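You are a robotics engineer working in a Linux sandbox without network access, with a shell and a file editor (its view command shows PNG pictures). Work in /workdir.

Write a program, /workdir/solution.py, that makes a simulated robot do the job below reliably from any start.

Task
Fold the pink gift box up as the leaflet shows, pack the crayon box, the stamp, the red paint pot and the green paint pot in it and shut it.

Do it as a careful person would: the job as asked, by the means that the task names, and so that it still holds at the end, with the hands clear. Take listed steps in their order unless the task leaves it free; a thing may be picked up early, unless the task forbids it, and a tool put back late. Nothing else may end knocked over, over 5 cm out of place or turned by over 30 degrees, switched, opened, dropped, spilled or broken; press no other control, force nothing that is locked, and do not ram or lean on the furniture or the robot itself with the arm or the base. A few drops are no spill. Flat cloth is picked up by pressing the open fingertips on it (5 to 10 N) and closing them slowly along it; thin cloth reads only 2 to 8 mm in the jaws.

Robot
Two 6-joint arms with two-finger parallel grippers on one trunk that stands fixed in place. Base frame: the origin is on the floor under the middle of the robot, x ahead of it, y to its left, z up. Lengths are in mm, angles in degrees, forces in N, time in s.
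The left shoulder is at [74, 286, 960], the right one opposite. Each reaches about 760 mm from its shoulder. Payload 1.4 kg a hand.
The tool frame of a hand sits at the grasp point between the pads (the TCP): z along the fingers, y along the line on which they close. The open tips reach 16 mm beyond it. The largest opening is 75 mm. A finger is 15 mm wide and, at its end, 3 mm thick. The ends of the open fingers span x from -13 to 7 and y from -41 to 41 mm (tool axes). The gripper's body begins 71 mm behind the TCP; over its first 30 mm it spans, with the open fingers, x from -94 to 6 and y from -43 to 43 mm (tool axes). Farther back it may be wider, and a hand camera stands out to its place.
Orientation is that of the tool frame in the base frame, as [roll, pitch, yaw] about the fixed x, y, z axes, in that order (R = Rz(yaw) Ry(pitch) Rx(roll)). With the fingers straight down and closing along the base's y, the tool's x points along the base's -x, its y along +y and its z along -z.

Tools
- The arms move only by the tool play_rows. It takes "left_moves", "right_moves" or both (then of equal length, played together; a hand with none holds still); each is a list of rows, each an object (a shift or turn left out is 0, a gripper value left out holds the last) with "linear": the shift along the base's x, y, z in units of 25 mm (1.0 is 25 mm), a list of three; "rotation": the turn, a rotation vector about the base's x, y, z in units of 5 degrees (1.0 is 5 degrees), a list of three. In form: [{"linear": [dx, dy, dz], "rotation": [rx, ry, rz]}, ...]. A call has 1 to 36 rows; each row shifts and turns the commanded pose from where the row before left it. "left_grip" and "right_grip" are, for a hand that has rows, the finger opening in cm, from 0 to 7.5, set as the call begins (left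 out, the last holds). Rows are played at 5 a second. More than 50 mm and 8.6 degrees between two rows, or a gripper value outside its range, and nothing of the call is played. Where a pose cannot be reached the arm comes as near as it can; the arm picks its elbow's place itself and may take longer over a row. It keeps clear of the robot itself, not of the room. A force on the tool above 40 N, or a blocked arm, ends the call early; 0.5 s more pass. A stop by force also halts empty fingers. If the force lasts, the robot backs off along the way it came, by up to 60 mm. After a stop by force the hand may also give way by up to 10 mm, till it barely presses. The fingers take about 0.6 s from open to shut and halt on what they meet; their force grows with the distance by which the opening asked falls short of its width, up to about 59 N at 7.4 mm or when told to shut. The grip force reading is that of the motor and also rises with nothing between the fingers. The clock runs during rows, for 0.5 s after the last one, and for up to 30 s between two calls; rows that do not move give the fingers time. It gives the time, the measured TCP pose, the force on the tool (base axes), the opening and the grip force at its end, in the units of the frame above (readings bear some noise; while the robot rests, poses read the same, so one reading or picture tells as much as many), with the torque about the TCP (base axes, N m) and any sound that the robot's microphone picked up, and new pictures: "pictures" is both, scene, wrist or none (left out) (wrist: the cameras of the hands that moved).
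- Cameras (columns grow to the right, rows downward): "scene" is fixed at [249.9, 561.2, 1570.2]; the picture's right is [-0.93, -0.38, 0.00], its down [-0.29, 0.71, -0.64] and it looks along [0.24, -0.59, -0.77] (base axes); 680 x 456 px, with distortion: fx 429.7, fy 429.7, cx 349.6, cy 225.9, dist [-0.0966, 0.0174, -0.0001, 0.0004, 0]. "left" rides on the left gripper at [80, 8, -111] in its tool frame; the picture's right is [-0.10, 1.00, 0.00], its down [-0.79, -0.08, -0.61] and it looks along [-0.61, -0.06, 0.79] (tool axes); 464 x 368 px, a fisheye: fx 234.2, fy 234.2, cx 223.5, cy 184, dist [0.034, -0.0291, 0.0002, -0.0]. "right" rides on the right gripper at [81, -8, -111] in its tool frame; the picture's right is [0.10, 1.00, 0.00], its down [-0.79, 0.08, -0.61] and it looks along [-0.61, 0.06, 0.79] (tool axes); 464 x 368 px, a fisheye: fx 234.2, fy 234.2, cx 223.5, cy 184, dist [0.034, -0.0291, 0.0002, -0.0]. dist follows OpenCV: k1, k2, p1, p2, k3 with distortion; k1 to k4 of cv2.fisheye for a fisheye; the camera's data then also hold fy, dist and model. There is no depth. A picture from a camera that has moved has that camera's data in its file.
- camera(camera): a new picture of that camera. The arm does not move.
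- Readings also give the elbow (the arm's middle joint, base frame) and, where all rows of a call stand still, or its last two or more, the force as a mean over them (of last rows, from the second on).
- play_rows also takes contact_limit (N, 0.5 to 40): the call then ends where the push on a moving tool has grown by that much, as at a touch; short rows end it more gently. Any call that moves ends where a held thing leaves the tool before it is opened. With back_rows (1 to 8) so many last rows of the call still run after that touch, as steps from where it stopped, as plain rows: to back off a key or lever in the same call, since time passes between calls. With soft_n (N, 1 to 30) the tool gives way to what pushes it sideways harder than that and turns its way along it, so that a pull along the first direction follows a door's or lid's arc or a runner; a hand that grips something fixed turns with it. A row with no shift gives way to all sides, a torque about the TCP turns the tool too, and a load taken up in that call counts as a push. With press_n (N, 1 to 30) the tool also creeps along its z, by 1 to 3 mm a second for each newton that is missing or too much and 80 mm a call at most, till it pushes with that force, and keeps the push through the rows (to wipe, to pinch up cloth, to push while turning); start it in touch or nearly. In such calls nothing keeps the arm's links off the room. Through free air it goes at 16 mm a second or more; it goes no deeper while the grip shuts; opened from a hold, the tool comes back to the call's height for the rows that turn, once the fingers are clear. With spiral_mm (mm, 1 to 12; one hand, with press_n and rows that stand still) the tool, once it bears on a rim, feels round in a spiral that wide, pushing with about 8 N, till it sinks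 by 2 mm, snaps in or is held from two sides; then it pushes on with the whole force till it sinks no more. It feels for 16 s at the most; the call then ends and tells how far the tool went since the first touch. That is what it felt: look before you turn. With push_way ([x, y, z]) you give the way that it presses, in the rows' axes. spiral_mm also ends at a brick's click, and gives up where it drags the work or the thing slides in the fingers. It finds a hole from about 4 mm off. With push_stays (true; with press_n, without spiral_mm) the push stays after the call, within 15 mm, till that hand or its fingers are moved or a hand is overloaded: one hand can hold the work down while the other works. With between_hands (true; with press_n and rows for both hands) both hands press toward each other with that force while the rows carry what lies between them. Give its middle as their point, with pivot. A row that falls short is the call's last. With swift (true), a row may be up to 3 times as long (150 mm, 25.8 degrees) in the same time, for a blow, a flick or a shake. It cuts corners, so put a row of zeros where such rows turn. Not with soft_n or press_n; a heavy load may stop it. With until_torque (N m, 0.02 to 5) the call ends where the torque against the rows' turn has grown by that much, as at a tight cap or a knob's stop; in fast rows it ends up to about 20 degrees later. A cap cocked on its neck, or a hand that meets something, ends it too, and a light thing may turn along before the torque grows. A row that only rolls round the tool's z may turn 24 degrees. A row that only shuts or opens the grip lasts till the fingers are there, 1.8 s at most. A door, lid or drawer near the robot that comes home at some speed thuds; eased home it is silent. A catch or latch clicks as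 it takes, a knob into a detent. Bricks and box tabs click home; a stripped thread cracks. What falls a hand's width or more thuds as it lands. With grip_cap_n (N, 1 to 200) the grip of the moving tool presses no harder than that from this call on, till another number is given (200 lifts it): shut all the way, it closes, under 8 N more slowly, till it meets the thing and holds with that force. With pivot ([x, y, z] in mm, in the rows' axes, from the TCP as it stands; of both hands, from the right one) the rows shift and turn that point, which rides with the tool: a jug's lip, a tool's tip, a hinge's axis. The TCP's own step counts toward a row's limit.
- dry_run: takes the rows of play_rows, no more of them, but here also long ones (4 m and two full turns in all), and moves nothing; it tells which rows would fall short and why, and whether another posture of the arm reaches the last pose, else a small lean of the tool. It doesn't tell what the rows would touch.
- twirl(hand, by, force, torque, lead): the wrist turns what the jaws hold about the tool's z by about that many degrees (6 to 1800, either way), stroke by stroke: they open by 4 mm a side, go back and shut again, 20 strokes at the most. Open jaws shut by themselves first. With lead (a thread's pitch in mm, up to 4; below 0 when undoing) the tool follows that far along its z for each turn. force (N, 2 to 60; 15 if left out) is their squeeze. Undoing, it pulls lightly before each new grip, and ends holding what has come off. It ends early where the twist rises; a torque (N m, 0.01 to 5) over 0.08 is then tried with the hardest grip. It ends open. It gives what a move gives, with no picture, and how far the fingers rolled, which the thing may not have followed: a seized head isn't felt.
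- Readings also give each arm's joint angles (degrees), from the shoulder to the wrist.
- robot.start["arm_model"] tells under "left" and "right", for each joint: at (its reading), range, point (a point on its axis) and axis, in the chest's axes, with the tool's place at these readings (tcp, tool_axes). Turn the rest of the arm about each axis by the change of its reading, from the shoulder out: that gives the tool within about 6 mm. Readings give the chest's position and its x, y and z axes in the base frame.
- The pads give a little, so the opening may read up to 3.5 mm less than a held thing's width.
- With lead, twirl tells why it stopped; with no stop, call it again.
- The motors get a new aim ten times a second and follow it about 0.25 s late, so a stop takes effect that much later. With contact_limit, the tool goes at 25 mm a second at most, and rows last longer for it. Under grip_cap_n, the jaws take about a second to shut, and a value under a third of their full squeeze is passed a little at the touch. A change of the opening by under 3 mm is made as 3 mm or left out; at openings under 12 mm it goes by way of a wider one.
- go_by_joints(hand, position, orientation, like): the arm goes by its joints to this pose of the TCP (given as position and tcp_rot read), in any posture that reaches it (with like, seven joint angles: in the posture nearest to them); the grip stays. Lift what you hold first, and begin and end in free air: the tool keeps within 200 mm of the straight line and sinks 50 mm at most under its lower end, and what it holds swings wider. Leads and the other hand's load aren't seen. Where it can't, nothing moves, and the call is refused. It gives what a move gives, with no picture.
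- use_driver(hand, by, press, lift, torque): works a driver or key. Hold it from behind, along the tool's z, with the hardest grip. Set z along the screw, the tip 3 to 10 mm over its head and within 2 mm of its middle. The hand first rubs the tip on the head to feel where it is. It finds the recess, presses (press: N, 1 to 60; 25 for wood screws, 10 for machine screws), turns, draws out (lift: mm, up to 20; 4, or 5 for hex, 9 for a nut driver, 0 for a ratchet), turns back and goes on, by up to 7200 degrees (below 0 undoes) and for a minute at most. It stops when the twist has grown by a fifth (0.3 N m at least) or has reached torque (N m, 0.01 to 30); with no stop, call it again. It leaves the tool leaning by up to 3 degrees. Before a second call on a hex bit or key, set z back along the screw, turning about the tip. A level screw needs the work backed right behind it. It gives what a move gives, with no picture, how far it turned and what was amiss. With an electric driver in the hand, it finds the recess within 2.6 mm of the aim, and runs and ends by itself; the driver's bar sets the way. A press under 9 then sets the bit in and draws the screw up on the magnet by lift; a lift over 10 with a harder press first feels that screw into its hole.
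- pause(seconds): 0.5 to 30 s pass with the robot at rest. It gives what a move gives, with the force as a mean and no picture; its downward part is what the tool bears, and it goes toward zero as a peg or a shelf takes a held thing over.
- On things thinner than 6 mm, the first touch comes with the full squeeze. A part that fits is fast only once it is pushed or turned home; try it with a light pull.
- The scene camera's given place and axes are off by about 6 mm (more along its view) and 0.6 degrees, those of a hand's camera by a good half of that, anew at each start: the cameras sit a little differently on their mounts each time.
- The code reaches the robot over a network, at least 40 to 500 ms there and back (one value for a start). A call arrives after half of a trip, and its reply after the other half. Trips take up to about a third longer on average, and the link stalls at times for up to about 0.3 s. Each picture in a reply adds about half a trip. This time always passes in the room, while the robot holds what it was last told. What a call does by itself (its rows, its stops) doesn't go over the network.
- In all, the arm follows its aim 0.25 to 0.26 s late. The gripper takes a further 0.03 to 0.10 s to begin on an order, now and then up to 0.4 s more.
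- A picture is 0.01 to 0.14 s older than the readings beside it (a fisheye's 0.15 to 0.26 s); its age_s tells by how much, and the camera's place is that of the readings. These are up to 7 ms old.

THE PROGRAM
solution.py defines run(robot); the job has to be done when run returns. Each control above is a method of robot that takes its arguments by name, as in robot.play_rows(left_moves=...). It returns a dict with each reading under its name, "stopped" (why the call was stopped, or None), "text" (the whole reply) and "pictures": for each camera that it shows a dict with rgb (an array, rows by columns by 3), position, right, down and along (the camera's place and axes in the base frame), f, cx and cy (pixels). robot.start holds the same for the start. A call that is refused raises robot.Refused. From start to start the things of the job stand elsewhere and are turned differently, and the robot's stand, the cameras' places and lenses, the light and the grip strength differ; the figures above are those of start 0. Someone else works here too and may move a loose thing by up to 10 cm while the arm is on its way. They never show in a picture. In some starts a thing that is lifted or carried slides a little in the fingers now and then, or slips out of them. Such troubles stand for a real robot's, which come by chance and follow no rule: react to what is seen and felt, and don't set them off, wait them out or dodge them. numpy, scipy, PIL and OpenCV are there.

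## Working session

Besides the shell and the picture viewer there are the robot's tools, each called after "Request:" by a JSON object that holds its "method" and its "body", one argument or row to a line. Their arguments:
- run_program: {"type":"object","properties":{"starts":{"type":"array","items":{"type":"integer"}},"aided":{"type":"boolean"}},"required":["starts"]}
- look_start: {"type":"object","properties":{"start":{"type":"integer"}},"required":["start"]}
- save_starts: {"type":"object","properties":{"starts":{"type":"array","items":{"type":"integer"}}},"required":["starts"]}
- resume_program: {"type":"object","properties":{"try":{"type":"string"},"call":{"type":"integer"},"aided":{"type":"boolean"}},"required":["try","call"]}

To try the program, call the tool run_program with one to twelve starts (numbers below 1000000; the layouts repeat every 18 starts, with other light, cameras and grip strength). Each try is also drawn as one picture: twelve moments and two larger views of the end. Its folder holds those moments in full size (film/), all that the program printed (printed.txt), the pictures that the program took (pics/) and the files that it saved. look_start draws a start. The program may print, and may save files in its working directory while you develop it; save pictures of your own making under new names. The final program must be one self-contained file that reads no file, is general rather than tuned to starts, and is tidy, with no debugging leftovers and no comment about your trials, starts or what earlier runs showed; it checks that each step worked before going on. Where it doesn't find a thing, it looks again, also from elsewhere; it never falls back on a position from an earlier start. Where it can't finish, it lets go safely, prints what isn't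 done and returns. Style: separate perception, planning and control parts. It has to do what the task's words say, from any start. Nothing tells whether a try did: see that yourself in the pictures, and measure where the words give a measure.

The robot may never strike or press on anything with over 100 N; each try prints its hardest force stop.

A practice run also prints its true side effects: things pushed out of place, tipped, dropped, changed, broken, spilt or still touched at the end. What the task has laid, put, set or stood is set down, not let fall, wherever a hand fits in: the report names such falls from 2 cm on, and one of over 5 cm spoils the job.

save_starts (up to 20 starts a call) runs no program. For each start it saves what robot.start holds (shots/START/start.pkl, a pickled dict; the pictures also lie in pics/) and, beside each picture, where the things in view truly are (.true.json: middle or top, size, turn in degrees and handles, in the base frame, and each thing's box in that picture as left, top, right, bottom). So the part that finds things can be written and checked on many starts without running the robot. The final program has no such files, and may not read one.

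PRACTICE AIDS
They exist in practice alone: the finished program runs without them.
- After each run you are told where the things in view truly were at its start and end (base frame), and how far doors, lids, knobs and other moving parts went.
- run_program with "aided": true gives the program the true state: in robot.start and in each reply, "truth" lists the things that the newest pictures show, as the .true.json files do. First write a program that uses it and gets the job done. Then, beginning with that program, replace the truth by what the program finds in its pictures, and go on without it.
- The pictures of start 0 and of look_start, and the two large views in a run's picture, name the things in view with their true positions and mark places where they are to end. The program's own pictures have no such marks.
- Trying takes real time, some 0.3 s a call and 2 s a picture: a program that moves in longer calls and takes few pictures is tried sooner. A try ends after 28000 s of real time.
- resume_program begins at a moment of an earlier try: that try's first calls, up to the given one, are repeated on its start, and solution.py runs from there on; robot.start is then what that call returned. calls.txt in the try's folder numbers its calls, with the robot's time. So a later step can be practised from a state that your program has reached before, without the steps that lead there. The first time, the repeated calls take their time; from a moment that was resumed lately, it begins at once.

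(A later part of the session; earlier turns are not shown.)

Request:
{"method": "resume_program", "body": {
  "try": "042_start11",
  "call": 214,
  "aided": true
}}

```text
start 11: the program ran to its end; ended at 465 s after 54 calls; force stops 0; side effects: gift box is still touched; gift box inner is still touched; picture: runs/048_start11/film.png
truly, at the start (base frame, mm): pink gift box middle [401.0, 124.0, 741.0], turned -179.0 degrees; crayon box middle [475.0, -313.0, 757.0], turned -88.0 degrees; pink gift box inside top [402.0, 122.0, 743.0], turned -179.0 degrees; stamp middle [310.0, -309.0, 758.0], turned -97.0 degrees; red paint pot middle [394.0, -273.0, 763.0], turned -111.0 degrees; green paint pot middle [392.0, -349.0, 763.0], turned -71.0 degrees; pink gift box right back ear middle [295.0, 23.0, 741.0], turned to 0.0 degrees (shut 90.0, open 0.0); pink gift box right side middle [292.0, 122.0, 741.0], turned to 0.0 degrees (shut 90.0, open 0.0); goods board middle [390.0, -311.0, 744.0], turned -91.0 degrees; pink gift box right lid wing middle [307.0, -74.0, 741.0], turned to 0.0 degrees (shut 90.0, open 0.0); pink gift box back wall middle [404.0, 25.0, 741.0], turned to -0.0 degrees (shut 90.0, open 0.0); pink gift box lid flap middle [408.0, -158.0, 741.0], turned to 0.0 degrees (shut 90.0, open 0.0); pink gift box lid middle [406.0, -69.0, 741.0], turned to 0.0 degrees (shut 90.0, open 0.0); pink gift box right front ear middle [290.0, 223.0, 741.0], turned to -0.0 degrees (shut 90.0, open 0.0); pink gift box front wall middle [399.0, 223.0, 741.0], turned to -0.0 degrees (shut 90.0, open 0.0); pink gift box wall top middle [398.0, 249.0, 741.0], turned to -0.0 degrees (shut 90.0, open 0.0)
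truly, at the end (base frame, mm): pink gift box middle [363.0, 128.0, 741.0], turned 0.0 degrees; crayon box middle [475.0, -313.0, 757.0], turned -88.0 degrees; pink gift box inside top [363.0, 130.0, 743.0], turned 0.0 degrees; stamp middle [310.0, -309.0, 758.0], turned -97.0 degrees; red paint pot middle [394.0, -273.0, 763.0], turned -111.0 degrees; green paint pot middle [392.0, -349.0, 763.0], turned -71.0 degrees; pink gift box wall top middle [362.0, 56.0, 788.0], turned to 65.3 degrees (shut 90.0, open 0.0); pink gift box inner wall middle [363.0, 81.0, 785.0], turned to 34.6 degrees (shut 90.0, open 0.0); pink gift box front wall middle [362.0, 52.0, 764.0], turned to 91.5 degrees (shut 90.0, open 0.0); pink gift box back wall middle [364.0, 228.0, 741.0], turned to 0.0 degrees (shut 90.0, open 0.0); pink gift box left front ear middle [302.0, 66.0, 765.0], turned to 112.3 degrees (shut 90.0, open 0.0); pink gift box right front ear middle [423.0, 66.0, 765.0], turned to 112.6 degrees (shut 90.0, open 0.0); pink gift box left side middle [276.0, 129.0, 764.0], turned to 88.6 degrees (shut 90.0, open 0.0); pink gift box right side middle [450.0, 128.0, 764.0], turned to 88.7 degrees (shut 90.0, open 0.0); pink gift box left back ear middle [277.0, 228.0, 764.0], turned to 0.7 degrees (shut 90.0, open 0.0); pink gift box right back ear middle [450.0, 226.0, 764.0], turned to 1.1 degrees (shut 90.0, open 0.0)
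truly, parts that move: pink gift box right back ear turns from 90 (shut) to 0 (open) degrees: 0 at the start, 0 to 1.2 on the way, 1.1 at the end; pink gift box right side turns from 90 (shut) to 0 (open) degrees: 0 at the start, 0 to 88.7 on the way, 88.7 at the end; pink gift box right lid wing turns from 90 (shut) to 0 (open) degrees: 0 at the start, 0 to 88.2 on the way, 88.2 at the end; pink gift box back wall turns from 90 (shut) to 0 (open) degrees: -0 at the start, -0 to -0 on the way, 0 at the end; pink gift box lid flap turns from 90 (shut) to 0 (open) degrees: 0 at the start, 0 to 93.1 on the way, 93.1 at the end; pink gift box lid turns from 90 (shut) to 0 (open) degrees: 0 at the start, 0 to 0 on the way, -0 at the end; pink gift box right front ear turns from 90 (shut) to 0 (open) degrees: -0 at the start, -0 to 138 on the way, 112.6 at the end; pink gift box front wall turns from 90 (shut) to 0 (open) degrees: -0 at the start, -0 to 96.2 on the way, 91.5 at the end
restored 0.3
 see0 t369 r ok 181/186 [-1.7  1.2  0.5] 
 see1 t373 r ok 213/219 [-1.6  1.3  0.5] 
 see2 t377 r ok 118/121 [-1.5  1.6  0.5] 
 see3 t382 r ok 177/197 [-1.8  1.4  0.5] 
 see4 t398 l ok 115/118 [-1.5 -0.8  0.4] 
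 see5 t412 r ok 114/122 [-1.   1.   0.3] fe+ 70/70 
 see6 t420 r ok 166/181 [-0.6  0.6 -0. ] fe- 72/71 
 TRUE7  [ 363.  128. -180.] z 741.0 front=31 top=8 inner=2 s-=71 s+=71 fe-=71 fe+=70
 TRUE8 bent [ 363.  128. -180.] z 741.0 front=49 top=24 inner=8 s-=76 s+=76 fe-=75 fe+=75
   s0 r tip [ 2.1 56.9 72.6] lean [ 0.5 17.1] F [6.6 6.7 1.3] gap 0.0 gf 37.5 t449
 TRUE9  [ 363.  128. -180.] z 741.0 front=87 top=32 inner=10 s-=72 s+=72 fe-=94 fe+=94
   s1 r tip [-0.8 42.8 54.3] lean [0.5 4.9] F [4.1 2.4 9.5] gap 0.0 gf 36.8 t452
 TRUE10  [ 363.  128. -180.] z 741.0 front=93 top=54 inner=21 s-=80 s+=80 fe-=112 fe+=112
   s3 r tip [-0.4 65.5 50.4] lean [ 1.2 -0. ] F [-2.  -1.9  8.8] gap 45.2 gf 0.1 t458
 TRUE11  [ 363.  128. -180.] z 741.0 front=92 top=60 inner=25 s-=83 s+=83 fe-=113 fe+=113
   s0 r tip [-0.3 66.  45.5] lean [1.  0.8] F [-4.1 -4.5 18. ] gap 45.2 gf 0.2 t460
 TRUE12  [ 363.  128. -180.] z 741.0 front=92 top=65 inner=29 s-=86 s+=86 fe-=112 fe+=112
   s0 r tip [-0.4 66.2 43.7] lean [1.1 1. ] F [-3.2 -3.2 18.9] gap 45.2 gf 0.2 t462
 TRUE13  [ 363.  128. -180.] z 741.0 front=92 top=65 inner=30 s-=87 s+=87 fe-=113 fe+=112
   s0 r tip [ 0.7 67.2 41.1] lean [0.6 0.5] F [-0.4 -0.4 22. ] gap 45.2 gf 0.5 t464
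 TRUE14  [ 363.  128. -180.] z 741.0 front=92 top=65 inner=34 s-=88 s+=88 fe-=113 fe+=112
calls 54 t 464.5
```

```bash
cd /workdir; ls; ls src dev runs | head -120; wc -l src/*.py dev/h.py; cat solution.py
```

```text
dev
pics
runs
shots
solution.py
src
start0
dev:
__pycache__
cal11.pkl
calib.py
cam.py
colfit.py
core.py
est11.pkl
fit.py
h.py
kin.py
lib.py
m.sh
mock.py
mock2.py
mont.py
sheet.py
steps.py
tsee.py

runs:
002_start17
003_start17
004_start11
005_start29
006_start11
007_start11
008_start11
009_start11
010_start11
011_start11
012_start11
013_start11
014_start11
015_start11
016_start11
017_start11
018_start11
019_start11
020_start11
021_start11
022_start11
023_start11
024_start11
025_start11
026_start11
027_start11
028_start11
029_start11
030_start11
031_start11
032_start11
033_start11
034_start11
035_start11
036_start11
037_start11
038_start11
039_start11
040_start11
041_start11
042_start11
043_start11
044_start11
045_start11
046_start11
047_start11
048_start11

src:
0_head.py
1_see.py
2_plan.py
3_act.py
4_job.py
  254 src/0_head.py
  313 src/1_see.py
  228 src/2_plan.py
  105 src/3_act.py
  101 src/4_job.py
   98 dev/h.py
 1099 total
import sys
sys.path.insert(0,'/workdir/dev')
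from h import *
def plan(j):
    j.sync('right');j.learn_arm('right',vec(10,150))
    j.arms.play('right',[Stroke([Station(vec(40,330,150),attitude((1,0)))])])
    S=max((pinch_round('top',0,0,s,28)[0] for s in(-1,1)),key=lambda S:least_margin(S[:1],'left',j.estimate.box))
    j.arms.play('left',S);j.estimate.box_moved(3);j.estimate.panel_moved('top',5,spread=1)
    j.glance('left')
    j.hold('left',(0,-30),attitude((1,0),(0,-1),25))
    j.tuck_ear('right','front ear+')
    j.tuck_ear('right','front ear-')
    j.arms.play('right',strip_lift(j.angles()))
    j.true('','right',True)
    if strip_edge(j.angles())[1]<25 and not j.spy.mock:return
    j.arms.play('right',wall_bend(j.angles()));j.true('bent','right',True)
    S=wall_level(j.angles());j.arms.play('right',S[:1]);j.trace('right',split(S[1:],4),'right')
    reach=np.clip(j.arms.station('right',j.estimate.box).point[1],35,44)
    j.trace('right',wall_straddle(reach),'right',3)
    for f in(11,15,19):
        j.trace('right',wall_press(reach,f),'right')
        if j.arms.station('right',j.estimate.box).point[2]<35:break
    else:return
    j.trace('right',wall_squeeze(reach),'right');j.trace('right',wall_release(),'right',1)
def run(robot):main(robot,plan,42)
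```

```bash
cd /workdir; cat src/0_head.py src/2_plan.py
```

```text
"""Folds the pink gift box, packs the four goods into it and shuts it.

Lengths are in mm, angles in degrees, forces in N. A pose is (position, rotation matrix).
The box frame has its origin on the table under the middle of the box's floor, Y toward the
roll-over front wall and Z up. A panel's angle is 0 when flat and 90 when in its final place.
"""
from collections import namedtuple

import cv2
import numpy as np
from scipy.optimize import least_squares

TABLE = 740.0
CARD = 2.6
UP = np.array([0.0, 0.0, 1.0])
HANDS = ('left', 'right')


class Trouble(Exception):
    """A step of the job could not be done."""


# ======================================================================================
# Geometry: rotations, the arms and the blank
# ======================================================================================

def vec(*values):
    return np.array(values, float)


def unit(v):
    return v / (np.linalg.norm(v, axis=-1, keepdims=True) + 1e-12)


def cos_sin(angle):
    return vec(np.cos(np.radians(angle)), np.sin(np.radians(angle)))


def wrap(angle, period=360):
    return (angle + period / 2) % period - period / 2


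def turn(rotation_vector):
    return cv2.Rodrigues(np.radians(np.array(rotation_vector, float)))[0]


def turn_of(rotation):
    """The rotation vector of a rotation matrix."""
    skew = (rotation - rotation.T)[[2, 0, 1], [1, 2, 0]] / 2
    sine, cosine = np.linalg.norm(skew), (np.trace(rotation) - 1) / 2
    if cosine < -0.99:
        return np.degrees(cv2.Rodrigues(rotation)[0].ravel())
    return unit(skew) * np.degrees(np.arctan2(sine, cosine))


def rot_x(angle):
    return turn([angle, 0, 0])


def rot_y(angle):
    return turn([0, angle, 0])


def rot_z(angle):
    return turn([0, 0, angle])


JOINT_LOW = vec(-148, -88, 2, -88, 2, -118)
JOINT_HIGH = vec(173, 118, 175, 88, 178, 118)
JOINT_STIFFNESS = vec(80, 80, 80, 10, 10, 10)       # N m / rad
WRIST_TO_TCP = vec(44, 0, 166.3)


def mirror(hand):
    return 1 if hand == 'left' else -1


def shoulder(hand):
    return vec(60, 300 * mirror(hand), 960)


def arm_chain(q, hand):
    """A point on each joint's axis, the axes, and the tool's pose."""
    side = mirror(hand)
    frame = rot_z(-side * q[0])
    points = [shoulder(hand), shoulder(hand) + frame @ vec(20, 0, 0)]
    axes = [-side * UP] + [frame[:, 1]] * 3
    for angle, link in zip(q[1:4], (vec(0, 0, 264), vec(-60, 0, 245), vec(0, 0, 74))):
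        frame = frame @ rot_y(angle)
        points.append(points[-1] + frame @ link)
    axes.append(-side * frame[:, 0])
    frame = frame @ rot_x(-side * (q[4] - 90)) @ rot_z(-side * q[5])
    axes.append(-side * frame[:, 2])
    points.append(points[-1])
    return np.array(points), np.array(axes), (points[-1] + frame @ WRIST_TO_TCP, frame)


def forward(q, hand):
    return arm_chain(q, hand)[2]


def inverse(pose, hand):
    """Joint angles, elbow up. A pose beyond reach gives those of the stretched arm."""
    side = mirror(hand)
    wrist = pose[0] - pose[1] @ WRIST_TO_TCP - shoulder(hand)
    heading = np.degrees(np.arctan2(wrist[1], wrist[0]))
    frame, wrist = rot_z(-heading) @ pose[1], rot_z(-heading) @ wrist
    swing = -np.degrees(np.arcsin(np.clip(frame[1, 2], -1, 1)))
    pitch = np.degrees(np.arctan2(frame[0, 2], frame[2, 2])) % 360
    rest = (rot_y(pitch) @ rot_x(swing)).T @ frame
    roll = np.degrees(np.arctan2(rest[1, 0], rest[0, 0]))
    x, _, z = wrist - rot_y(pitch) @ vec(0, 0, 74) - vec(20, 0, 0)
    upper, lower = 264, np.hypot(245, 60)
    bend = np.arccos(np.clip((x * x + z * z - upper ** 2 - lower ** 2) / (2 * upper * lower), -1, 1))
    lift = np.degrees(np.arctan2(x, z) - np.arctan2(lower * np.sin(bend), upper + lower * np.cos(bend)))
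    elbow = np.degrees(bend) + 13.76
    return vec(-side * heading, lift, elbow, pitch - lift - elbow, 90 - side * swing, -side * roll)


# Balls (x, y, z, radius) that enclose the hand, and the corners of the trunk's platform.
HAND_BALLS = np.array([[80, 0, -111, 22], [-75, 25, -86, 22], [-75, -25, -86, 22], [-10, 40, -75, 22],
                       [-10, -40, -75, 22], [-44, 0, -130, 35], [-44, 0, -170, 45], [0, 0, 0, 12]])
PLATFORM = vec(-65, -430, 780), vec(160, 430, 852)


def joint_margin(pose, hand):
    """Degrees left to the nearest joint limit or a stretched elbow, or mm left to the trunk."""
    q, balls = inverse(pose, hand), pose[0] + HAND_BALLS[:, :3] @ pose[1].T
    clearance = np.linalg.norm(balls - np.clip(balls, *PLATFORM), axis=1) - HAND_BALLS[:, 3]
    return min((q - JOINT_LOW).min(), (JOINT_HIGH - q).min(), q[2] - 24, clearance.min())


def lever_arms(q, hand, point):
    """How the point moves (m) for each radian of each joint."""
    points, axes, _ = arm_chain(q, hand)
    return np.cross(axes, point - points) / 1000


def gravity_torques(q, hand):
    points, axes, (_, frame) = arm_chain(q, hand)
    centres = [(points[1] + points[2]) / 2, (points[2] + points[3]) / 2, (points[3] + points[4]) / 2,
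               points[4] + frame @ vec(0, 0, 15), points[4] + frame @ vec(12, 0, 75)]
    torques = np.zeros(6)
    for link, (mass, centre) in enumerate(zip((1.5, 1.0, 0.45, 0.4, 0.7), centres), 2):
        torques[:link] -= 9.81e-3 * mass * np.cross(axes, centre - points)[:link, 2]
    return torques


# Hinges: parent, a point on the crease and the direction away from the parent, all in the flat blank.
# Names ending in - and + lie toward -X and +X.
HINGES = {
    'front': (None, (0, 76.5), (0, 1)),
    'top': ('front', (0, 121.3), (0, 1)),
    'inner': ('top', (0, 128.4), (0, 1)),
    'back': (None, (0, -76.6), (0, -1)),
    'lid': ('back', (0, -121.6), (0, -1)),
    'flap': ('lid', (0, -264.7), (0, -1)),
    'side-': (None, (-86.5, 0), (-1, 0)),
    'side+': (None, (86.5, 0), (1, 0)),
    'front ear-': ('side-', (-109, 73.3), (0, 1)),
    'front ear+': ('side+', (109, 73.3), (0, 1)),
    'back ear-': ('side-', (-109, -73.3), (0, -1)),
    'back ear+': ('side+', (109, -73.3), (0, -1)),
    'wing-': ('lid', (-82, -205), (-1, 0)),
    'wing+': ('lid', (82, -205), (1, 0)),
}
PANELS = list(HINGES)


def blank_pieces():
    """Convex pieces of the blank: panel, corners, and for each edge c (cut), f (fold) or - (unused)."""
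    def across(wide, y0, narrow, y1):
        return [(wide, y0), (narrow, y1), (-narrow, y1), (-wide, y0)]

    pieces = [(None, across(86.5, -76.6, 86.5, 76.5), 'ffff'),
              ('front', across(88, 76.5, 88, 121.3), 'cfc-'),
              ('top', across(86, 121.3, 84, 128.4), '----'),
              ('inner', across(83.7, 128.4, 81.5, 170.2), 'cccf'),
              ('back', across(87, -76.6, 87, -121.6), 'cfc-'),
              ('lid', across(82, -121.6, 82, -264.7), 'fff-'),
              ('flap', across(77, -264.7, 65, -300.5), 'ccc-')]
    halves = [('inner', [(30, 170.2), (32, 173.2), (63, 173.2), (65, 170.2)], '-c--'),
              ('side', [(86.5, -73.3), (131.8, -73.3), (131.8, 73.3), (86.5, 73.3)], 'fcf-'),
              ('front ear', [(89.5, 73.3), (129.5, 73.3), (129.5, 112), (119.5, 130.4), (89.5, 130.4)], '-cccc'),
              ('back ear', [(89.5, -73.3), (129.5, -73.3), (129.5, -106.5), (119.5, -125.3), (89.5, -125.3)],
               '-cccc'),
              ('wing', [(82, -128), (95, -132.5), (104, -141.5), (118.8, -167), (118.8, -243), (82, -256)],
               'ccccc-')]
    for name, corners, kinds in halves:
        for sign, mark in ((-1, '-'), (1, '+')):
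            pieces.append((name if name in HINGES else name + mark, [(sign * x, y) for x, y in corners], kinds))
    return pieces


def panel_frames(angles):
    """For the floor and then each panel, the rotation and shift from the flat blank into the box frame."""
    frames = {None: (np.eye(3), UP * CARD / 2)}
    for (name, (parent, point, out)), angle in zip(HINGES.items(), angles):
        point, fold = vec(*point, 0), turn(angle * vec(out[1], -out[0], 0))
        rotation, shift = frames[parent]
        frames[name] = (rotation @ fold, shift + rotation @ (point - fold @ point))
    return np.array([f[0] for f in frames.values()]), np.array([f[1] for f in frames.values()])


def panel_point(name, flat, angles):
    """Where a point of the flat blank lies in the box frame, given some panels' angles by name."""
    rotations, shifts = panel_frames([angles.get(panel, 0) for panel in PANELS])
    index = PANELS.index(name) + 1
    return rotations[index] @ vec(*flat) + shifts[index]


class Blank:
    """Points along the blank's edges, and the pieces that can hide them."""

    def __init__(self):
        index = {name: i for i, name in enumerate([None] + PANELS)}
        pieces = blank_pieces()
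        self.piece_frame = np.array([index[piece[0]] for piece in pieces])
        self.borders = np.zeros((len(pieces), 6, 3))
        samples = []
        for i, (name, corners, kinds) in enumerate(pieces):
            corners = np.array(corners, float)
            for k, (a, b) in enumerate(zip(corners, np.roll(corners, -1, 0))):
                length, along = np.linalg.norm(b - a), unit(b - a)
                out = vec(along[1], -along[0])
                out *= np.sign(out @ (a - corners.mean(0)))
                self.borders[i, k] = [*out, out @ a]
                if kinds[k] != '-' and length > 10:
                    for s in np.linspace(4, length - 4, max(1, int(length / 6))):
                        samples.append([index[name], *(a + s * along), *out, kinds[k] == 'c', 0])
        samples += [[0, sign * x, 69, 0, 1, 1, 1] for sign in (-1, 1) for x in range(33, 64, 5)]
        samples = np.array(samples)
        self.frame = samples[:, 0].astype(int)
        self.point = np.pad(samples[:, 1:3], ((0, 0), (0, 1)))
        self.out = np.pad(samples[:, 3:5], ((0, 0), (0, 1)))
        self.cut, self.slot = samples[:, 5] > 0, samples[:, 6] > 0
        carried = np.zeros((len(index), len(PANELS)), bool)
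        for j, name in enumerate(PANELS):
            carried[j + 1] = carried[index[HINGES[name][0]]]
            carried[j + 1, j] = True
        self.rides_on = carried[self.frame]

    def first_hit(self, rotations, shifts, eye, targets):
        """Where the ray from the eye to each target first meets the card, as a share of its length."""
        rotations, shifts = rotations[self.piece_frame], shifts[self.piece_frame]
        start = np.einsum('pij,pi->pj', rotations, eye - shifts)
        ray = (targets - eye) @ rotations
        share = -start[:, None, 2] / (ray[..., 2] + 1e-9)
        hit = start[:, None, :2] + share[..., None] * ray[..., :2]
        outside = hit @ self.borders[..., :2].transpose(0, 2, 1) - self.borders[:, None, :, 2]
        return np.where((outside.max(-1) <= 0.3) & (share > 0), share, np.inf).min(0)


BLANK = Blank()


# ======================================================================================
# Planning: the hands' paths, in the box frame
# ======================================================================================

TIP = vec(0, 0, 16)

# A spot of the tool is at a point, with the tool in an attitude, and the tool exerts a force through a bearing spot.
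Station = namedtuple('Station', 'point attitude spot force bearing', defaults=(TIP, None, None))
# One move through stations, with the jaws' opening, the longest step, the grip's cap and rows of rest at its end.
Stroke = namedtuple('Stroke', 'stations gap pace cap rest', defaults=(None, 45, 200, 0))

FLAP_DEPTHS = {'side': 45.3, 'wing': 36.8, 'flap': 35.8, 'top': 48.9}


def attitude(camera, toward=(0, 1), lean=0):
    """Fingers down, with the camera on one side of them and the hand leaning toward a side."""
    x = vec(camera[0], camera[1], 0)
    return turn(lean * np.cross(UP, vec(toward[0], toward[1], 0))) @ np.column_stack([x, np.cross(-UP, x), -UP])


def pad(tool, side, gap):
    """The tip of the pad of the finger that is on this side."""
    return vec(0, np.sign(tool[:2, 1] @ side[:2]) * gap / 2, 16)


def placed(station, box):
    """The pose of the tool at a station, in the base frame."""
    rotation = rot_z(box[2]) @ station.attitude
    return vec(box[0], box[1], TABLE) + rot_z(box[2]) @ station.point - rotation @ station.spot, rotation


def least_margin(strokes, hand, box):
    return min(joint_margin(placed(station, box), hand) for stroke in strokes for station in stroke.stations)


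def crease_of(name):
    """A point on the crease of a panel whose parent lies flat, the way out from it, and the panel's depth."""
    _, point, out = HINGES[name]
    return vec(*point, CARD / 2), vec(*out, 0), FLAP_DEPTHS[name.strip('-+')]


PINCH_LEAN, PINCH_GRIP = 25, 18


def pinch_round(name, angle, end, side, force):
    """One finger pins the card while the other draws the panel's edge up and over by a lean of the hand.

    Once the panel stands high enough the jaws overfold it to end. Gives the strokes and whether they do that.
    """
    origin, out, depth = crease_of(name)
    back = min(46, 70 - depth * cos_sin(angle)[0])
    heel, press = origin - out * back + UP * CARD / 2, -UP * force

    def rise(lean):
        return np.degrees(np.arcsin(min(0.95, cos_sin(angle)[1] + back / depth * cos_sin(lean)[1])))

    def span(lean, above):
        return depth * cos_sin(above)[0] + back * cos_sin(lean)[0]

    def pinned(lean, gap, force=None, share=0.0, shift=0):
        tool = attitude(side * np.cross(out, UP), -out, lean)
        spot = pad(tool, -out, gap)
        return Station(heel + shift, tool, spot, force, spot * [1, 1 - 2 * share, 1])

    last, upright = rise(PINCH_LEAN) > 56, angle >= 60
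    gap = span(PINCH_LEAN, rise(PINCH_LEAN)) - (2 if last else 7)
    if upright:
        gap = span(PINCH_LEAN, angle - PINCH_LEAN)
    elif last:
        gap = max(gap, span(PINCH_LEAN, 56) - 2)

    def held(lean):
        return gap if upright else max(gap, span(lean, rise(lean)))

    strokes = [Stroke([pinned(-2.5, 75, shift=UP * z) for z in (22 + depth * cos_sin(angle)[1], 8)], 75),
               Stroke([pinned(-2.5, 75, press * k, 0.4) for k in (0, 0.05, 0.2, 0.5, 1)], pace=20),
               Stroke([pinned(-2.5, held(0), press, 0.2)], gap, 30, PINCH_GRIP),
               Stroke([pinned(lean, held(lean), press) for lean in np.linspace(0, PINCH_LEAN, 10)[1:]],
                      None, 49, PINCH_GRIP)]
    if last:
        shut = (CARD / 2 * (1 + cos_sin(end)[0]) + back * cos_sin(end)[1]) / cos_sin(end - PINCH_LEAN)[1]
        strokes += [Stroke([pinned(PINCH_LEAN, g, press - 2 * out)], g, 8, PINCH_GRIP)
                    for g in np.linspace(gap, shut, int(np.ceil((gap - shut) / 11)) + 1)[1:]]
    wide = 62 if last else 75
    return strokes + [Stroke([pinned(20, wide, press * 0.6)], wide, 49),
                      Stroke([pinned(15, wide, -3 * UP), pinned(15, wide, shift=12 * UP),
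                              pinned(0, wide, shift=75 * UP)], pace=40)], last


def wall_grip(name, angle, side, height):
    """The station at which the jaws are on the two faces of a raised side wall, this far from its crease."""
    origin, out, _ = crease_of(name)
    angle = np.clip(angle, 84, 96)
    return Station(origin + height * (cos_sin(angle) @ [out, UP]), attitude((0, side), out, 90 - angle))


def slide_path(grip, box, goals):
    """Stations in the base frame that take the gripped box through these places."""
    stations = []
    for goal in goals:
        for place in np.linspace(box, goal, int(abs((goal - box) / [40, 40, 8]).max()) + 2)[1:]:
            stations.append(Station(vec(*place[:2], 0) + rot_z(place[2]) @ grip.point, rot_z(place[2]) @ grip.attitude))
        box = goal
    return stations


def hold_down(place, tool, force):
    """The shut jaws press on the box's floor: the strokes that begin the hold, and those that end it."""
    point = vec(*place, CARD)
    above = [Station(point + UP * z, tool) for z in (95, 12)]
    pressing = [Station(point, tool, force=-UP * force * k) for k in (0, 0.1, 0.25, 0.5, 0.75, 1)]
    return [Stroke(above, 0), Stroke(pressing, pace=25)], [Stroke(pressing[::-2] + above[::-1], pace=35)]


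def ear_sweep(name, side_angle, ear_angle, end):
    """The shut jaws swing an ear in, past its final place."""
    across, along = (1 if name[-1] == '+' else -1), (1 if 'front' in name else -1)
    tool = attitude((0, along), (0, along), 25)

    def behind(angle, clear, push):
        angles = {'side' + name[-1]: side_angle, name: angle}
        flat = vec(across * 116, along * np.interp(angle, [20, 90], [122, 112]), -clear)
        point = panel_point(name, flat, angles)
        inward = panel_point(name, flat + UP, angles) - point
        return Station(vec(*point[:2], 13), tool, vec(-4, 0, 16), push * inward * [1, 1, 0])

    def raised(station, z):
        return station._replace(point=station.point + UP * z)

    first, last = behind(ear_angle, 28, 0), behind(65, 14, 0)
    arc = np.linspace(ear_angle, end, int((end - ear_angle) / 20) + 2)
    return [Stroke([raised(first, 70), raised(first, 30), first], 0),
            Stroke([behind(angle, 8, np.interp(angle, [60, 110], [3, 1.8])) for angle in arc], pace=15, rest=1),
            Stroke([behind(100, 8, 0), last, raised(last, 85)], pace=30)]


def strip_edge(angles):
    """Y and Z of the free edge of the strip that becomes the front wall."""
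    return panel_point('inner', (0, 170.2, 0), angles)[1:]


def strip_lift(angles):
    """A pad pushes on the strip's edge and lifts it by friction, till it springs back no lower than a fingertip."""
    tool, edge = attitude((1, 0), (0, 1), 10), strip_edge(angles)
    spot = pad(tool, vec(0, 1), 44) - [3, 0, 0]
    bite = min(edge[1], 10)
    start = vec(0, edge[0] + 12, edge[1] - bite)
    ground = -UP * (3 if bite < 10 else 0)
    first, lifting = np.degrees(np.arctan2(edge[1], edge[0] - 76.5)), []
    for angle in np.linspace(first + 2, 72, 14):
        out, up = np.interp(angle, [5, 30], [93, 89]) * cos_sin(angle)
        push = np.interp(angle, [15, 50], [8, 4.5])
        lifting.append(Station(vec(0, 76.5 + out, up - bite), tool, spot, vec(0, -push, 1)))
    clear = lifting[-1]._replace(force=None)
    return [Stroke([Station(start + UP * z, tool, spot) for z in (70, 15)], 44),
            Stroke([Station(start, tool, spot, ground)], pace=20, rest=1),
            Stroke([Station(start - [0, 12, 0], tool, spot, ground / 2 - [0, push, 0]) for push in (2, 5, 8)],
                   pace=15, rest=1),
            Stroke(lifting, pace=15),
            Stroke([clear, clear._replace(point=vec(0, 135, 85)), clear._replace(point=vec(0, 170, 115))], 60, 25)]


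def on_strip(point, lean, gap, force=None):
    """The tip of the finger nearer to the box's middle is at a point (Y, Z) and exerts a force (Y, Z)."""
    tool = attitude((1, 0), (0, 1), lean)
    return Station(vec(0, *point), tool, pad(tool, vec(0, -1), gap + 3) - [3, 0, 0],
                   None if force is None else vec(0, *force))


def wall_bend(angles):
    """The shut jaws push the strip up from behind and bend its inner half over, so that it keeps some bend."""
    start = strip_edge(angles) + [14, -20]
    first = np.degrees(np.arctan2(start[1], start[0] - 76.5))
    raising = [on_strip([76.5, CARD / 2] + np.interp(angle, [first, first + 20], [84, 78]) * cos_sin(angle), 30, 0,
                        3.5 * cos_sin(angle + 90)) for angle in np.linspace(min(first + 5, 80), 85, 6)]
    bending = [on_strip([76.5, 46.1] + 7.1 * cos_sin(90 + bend * 0.75) + 26 * cos_sin(90 + bend) + 2.5 * cos_sin(bend),
                        30 - bend / 3.3, 0, min(5 + bend / 12, 10) * cos_sin(180 + bend)) for bend in range(0, 91, 15)]
    return [Stroke([on_strip(start + [25, 45], 30, 0), on_strip(start, 30, 0)], 0, 40),
            Stroke(raising, pace=20), Stroke(bending, pace=20, rest=1),
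            Stroke([on_strip((65, 72), 15, 0), on_strip((110, 95), 15, 0), on_strip((150, 120), 10, 0)], pace=25)]


def wall_level(angles):
    """A fingertip brings the bent strip over the ears, pressing more down than inward."""
    first = vec(angles['front'], angles['top'] + angles['inner'])

    def behind(front, bend, lean, push, clear=2.5):
        posed = {'front': front, 'top': 0.7 * bend, 'inner': 0.3 * bend}
        normal = cos_sin(front + bend + 90)
        force = push * (normal - 0.15 * cos_sin(front + bend))
        return on_strip(panel_point('inner', (0, 154, -clear), posed)[1:], lean, 0, force)

    start = behind(*first, 25, 0, 14)
    stages = np.vstack([np.linspace(first, [84, first[1] + 14], 4), np.linspace([86, first[1] + 22], [86, 92], 4)])
    return [Stroke([start._replace(point=start.point + [0, 15, 40]), start], 0, 40),
            Stroke([behind(*stage, lean, push) for stage, lean, push in
                    zip(stages, np.linspace(25, 3, 8), (1, 2, 3, 4.5, 6, 7.5, 9, 10))], pace=15, rest=1)]


def wall_straddle(reach):
    """One finger keeps the inner wall down at this Y while the other moves out over the front wall."""
    return [Stroke([on_strip((reach, 49), 0, gap, (1, -10))], gap, 20)
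            for gap in np.linspace(0, 88 - reach, 5)[1:]]


def wall_press(reach, force):
    return [Stroke([on_strip((reach + 2, 28), 0, 88 - reach, (1.5, -force))], pace=12, rest=1)]


def wall_squeeze(reach):
    """The jaws, now on both sides of the wall, shut while the hand sinks: the tabs go home."""
    return [Stroke([on_strip((77 - gap, z), 0, gap, (0, -press))], gap, 10, 40)
            for gap, z, press in ((min(34, 80 - reach), 22, 9), (24, 16, 6), (14, 12, 3))
            ] + [Stroke([on_strip((67, 12), 0, 9)], 0, 10, 40, 3)]


def wall_release():
    return [Stroke([], 30), Stroke([on_strip((56.5, z), 0, 30) for z in (14, 110)], pace=30)]


def viewpoints(target, hand, box, height=120):
    """Reachable stations from which the hand's camera sees a point, the best reachable first."""
    stations = [Station(vec(*(target - 45 * cos_sin(heading)), height), attitude(cos_sin(heading)))
                for heading in range(0, 360, 45)]
    margins = [joint_margin(placed(station, box), hand) for station in stations]
    return [stations[i] for i in np.argsort(margins)[::-1] if margins[i] > 9]
```

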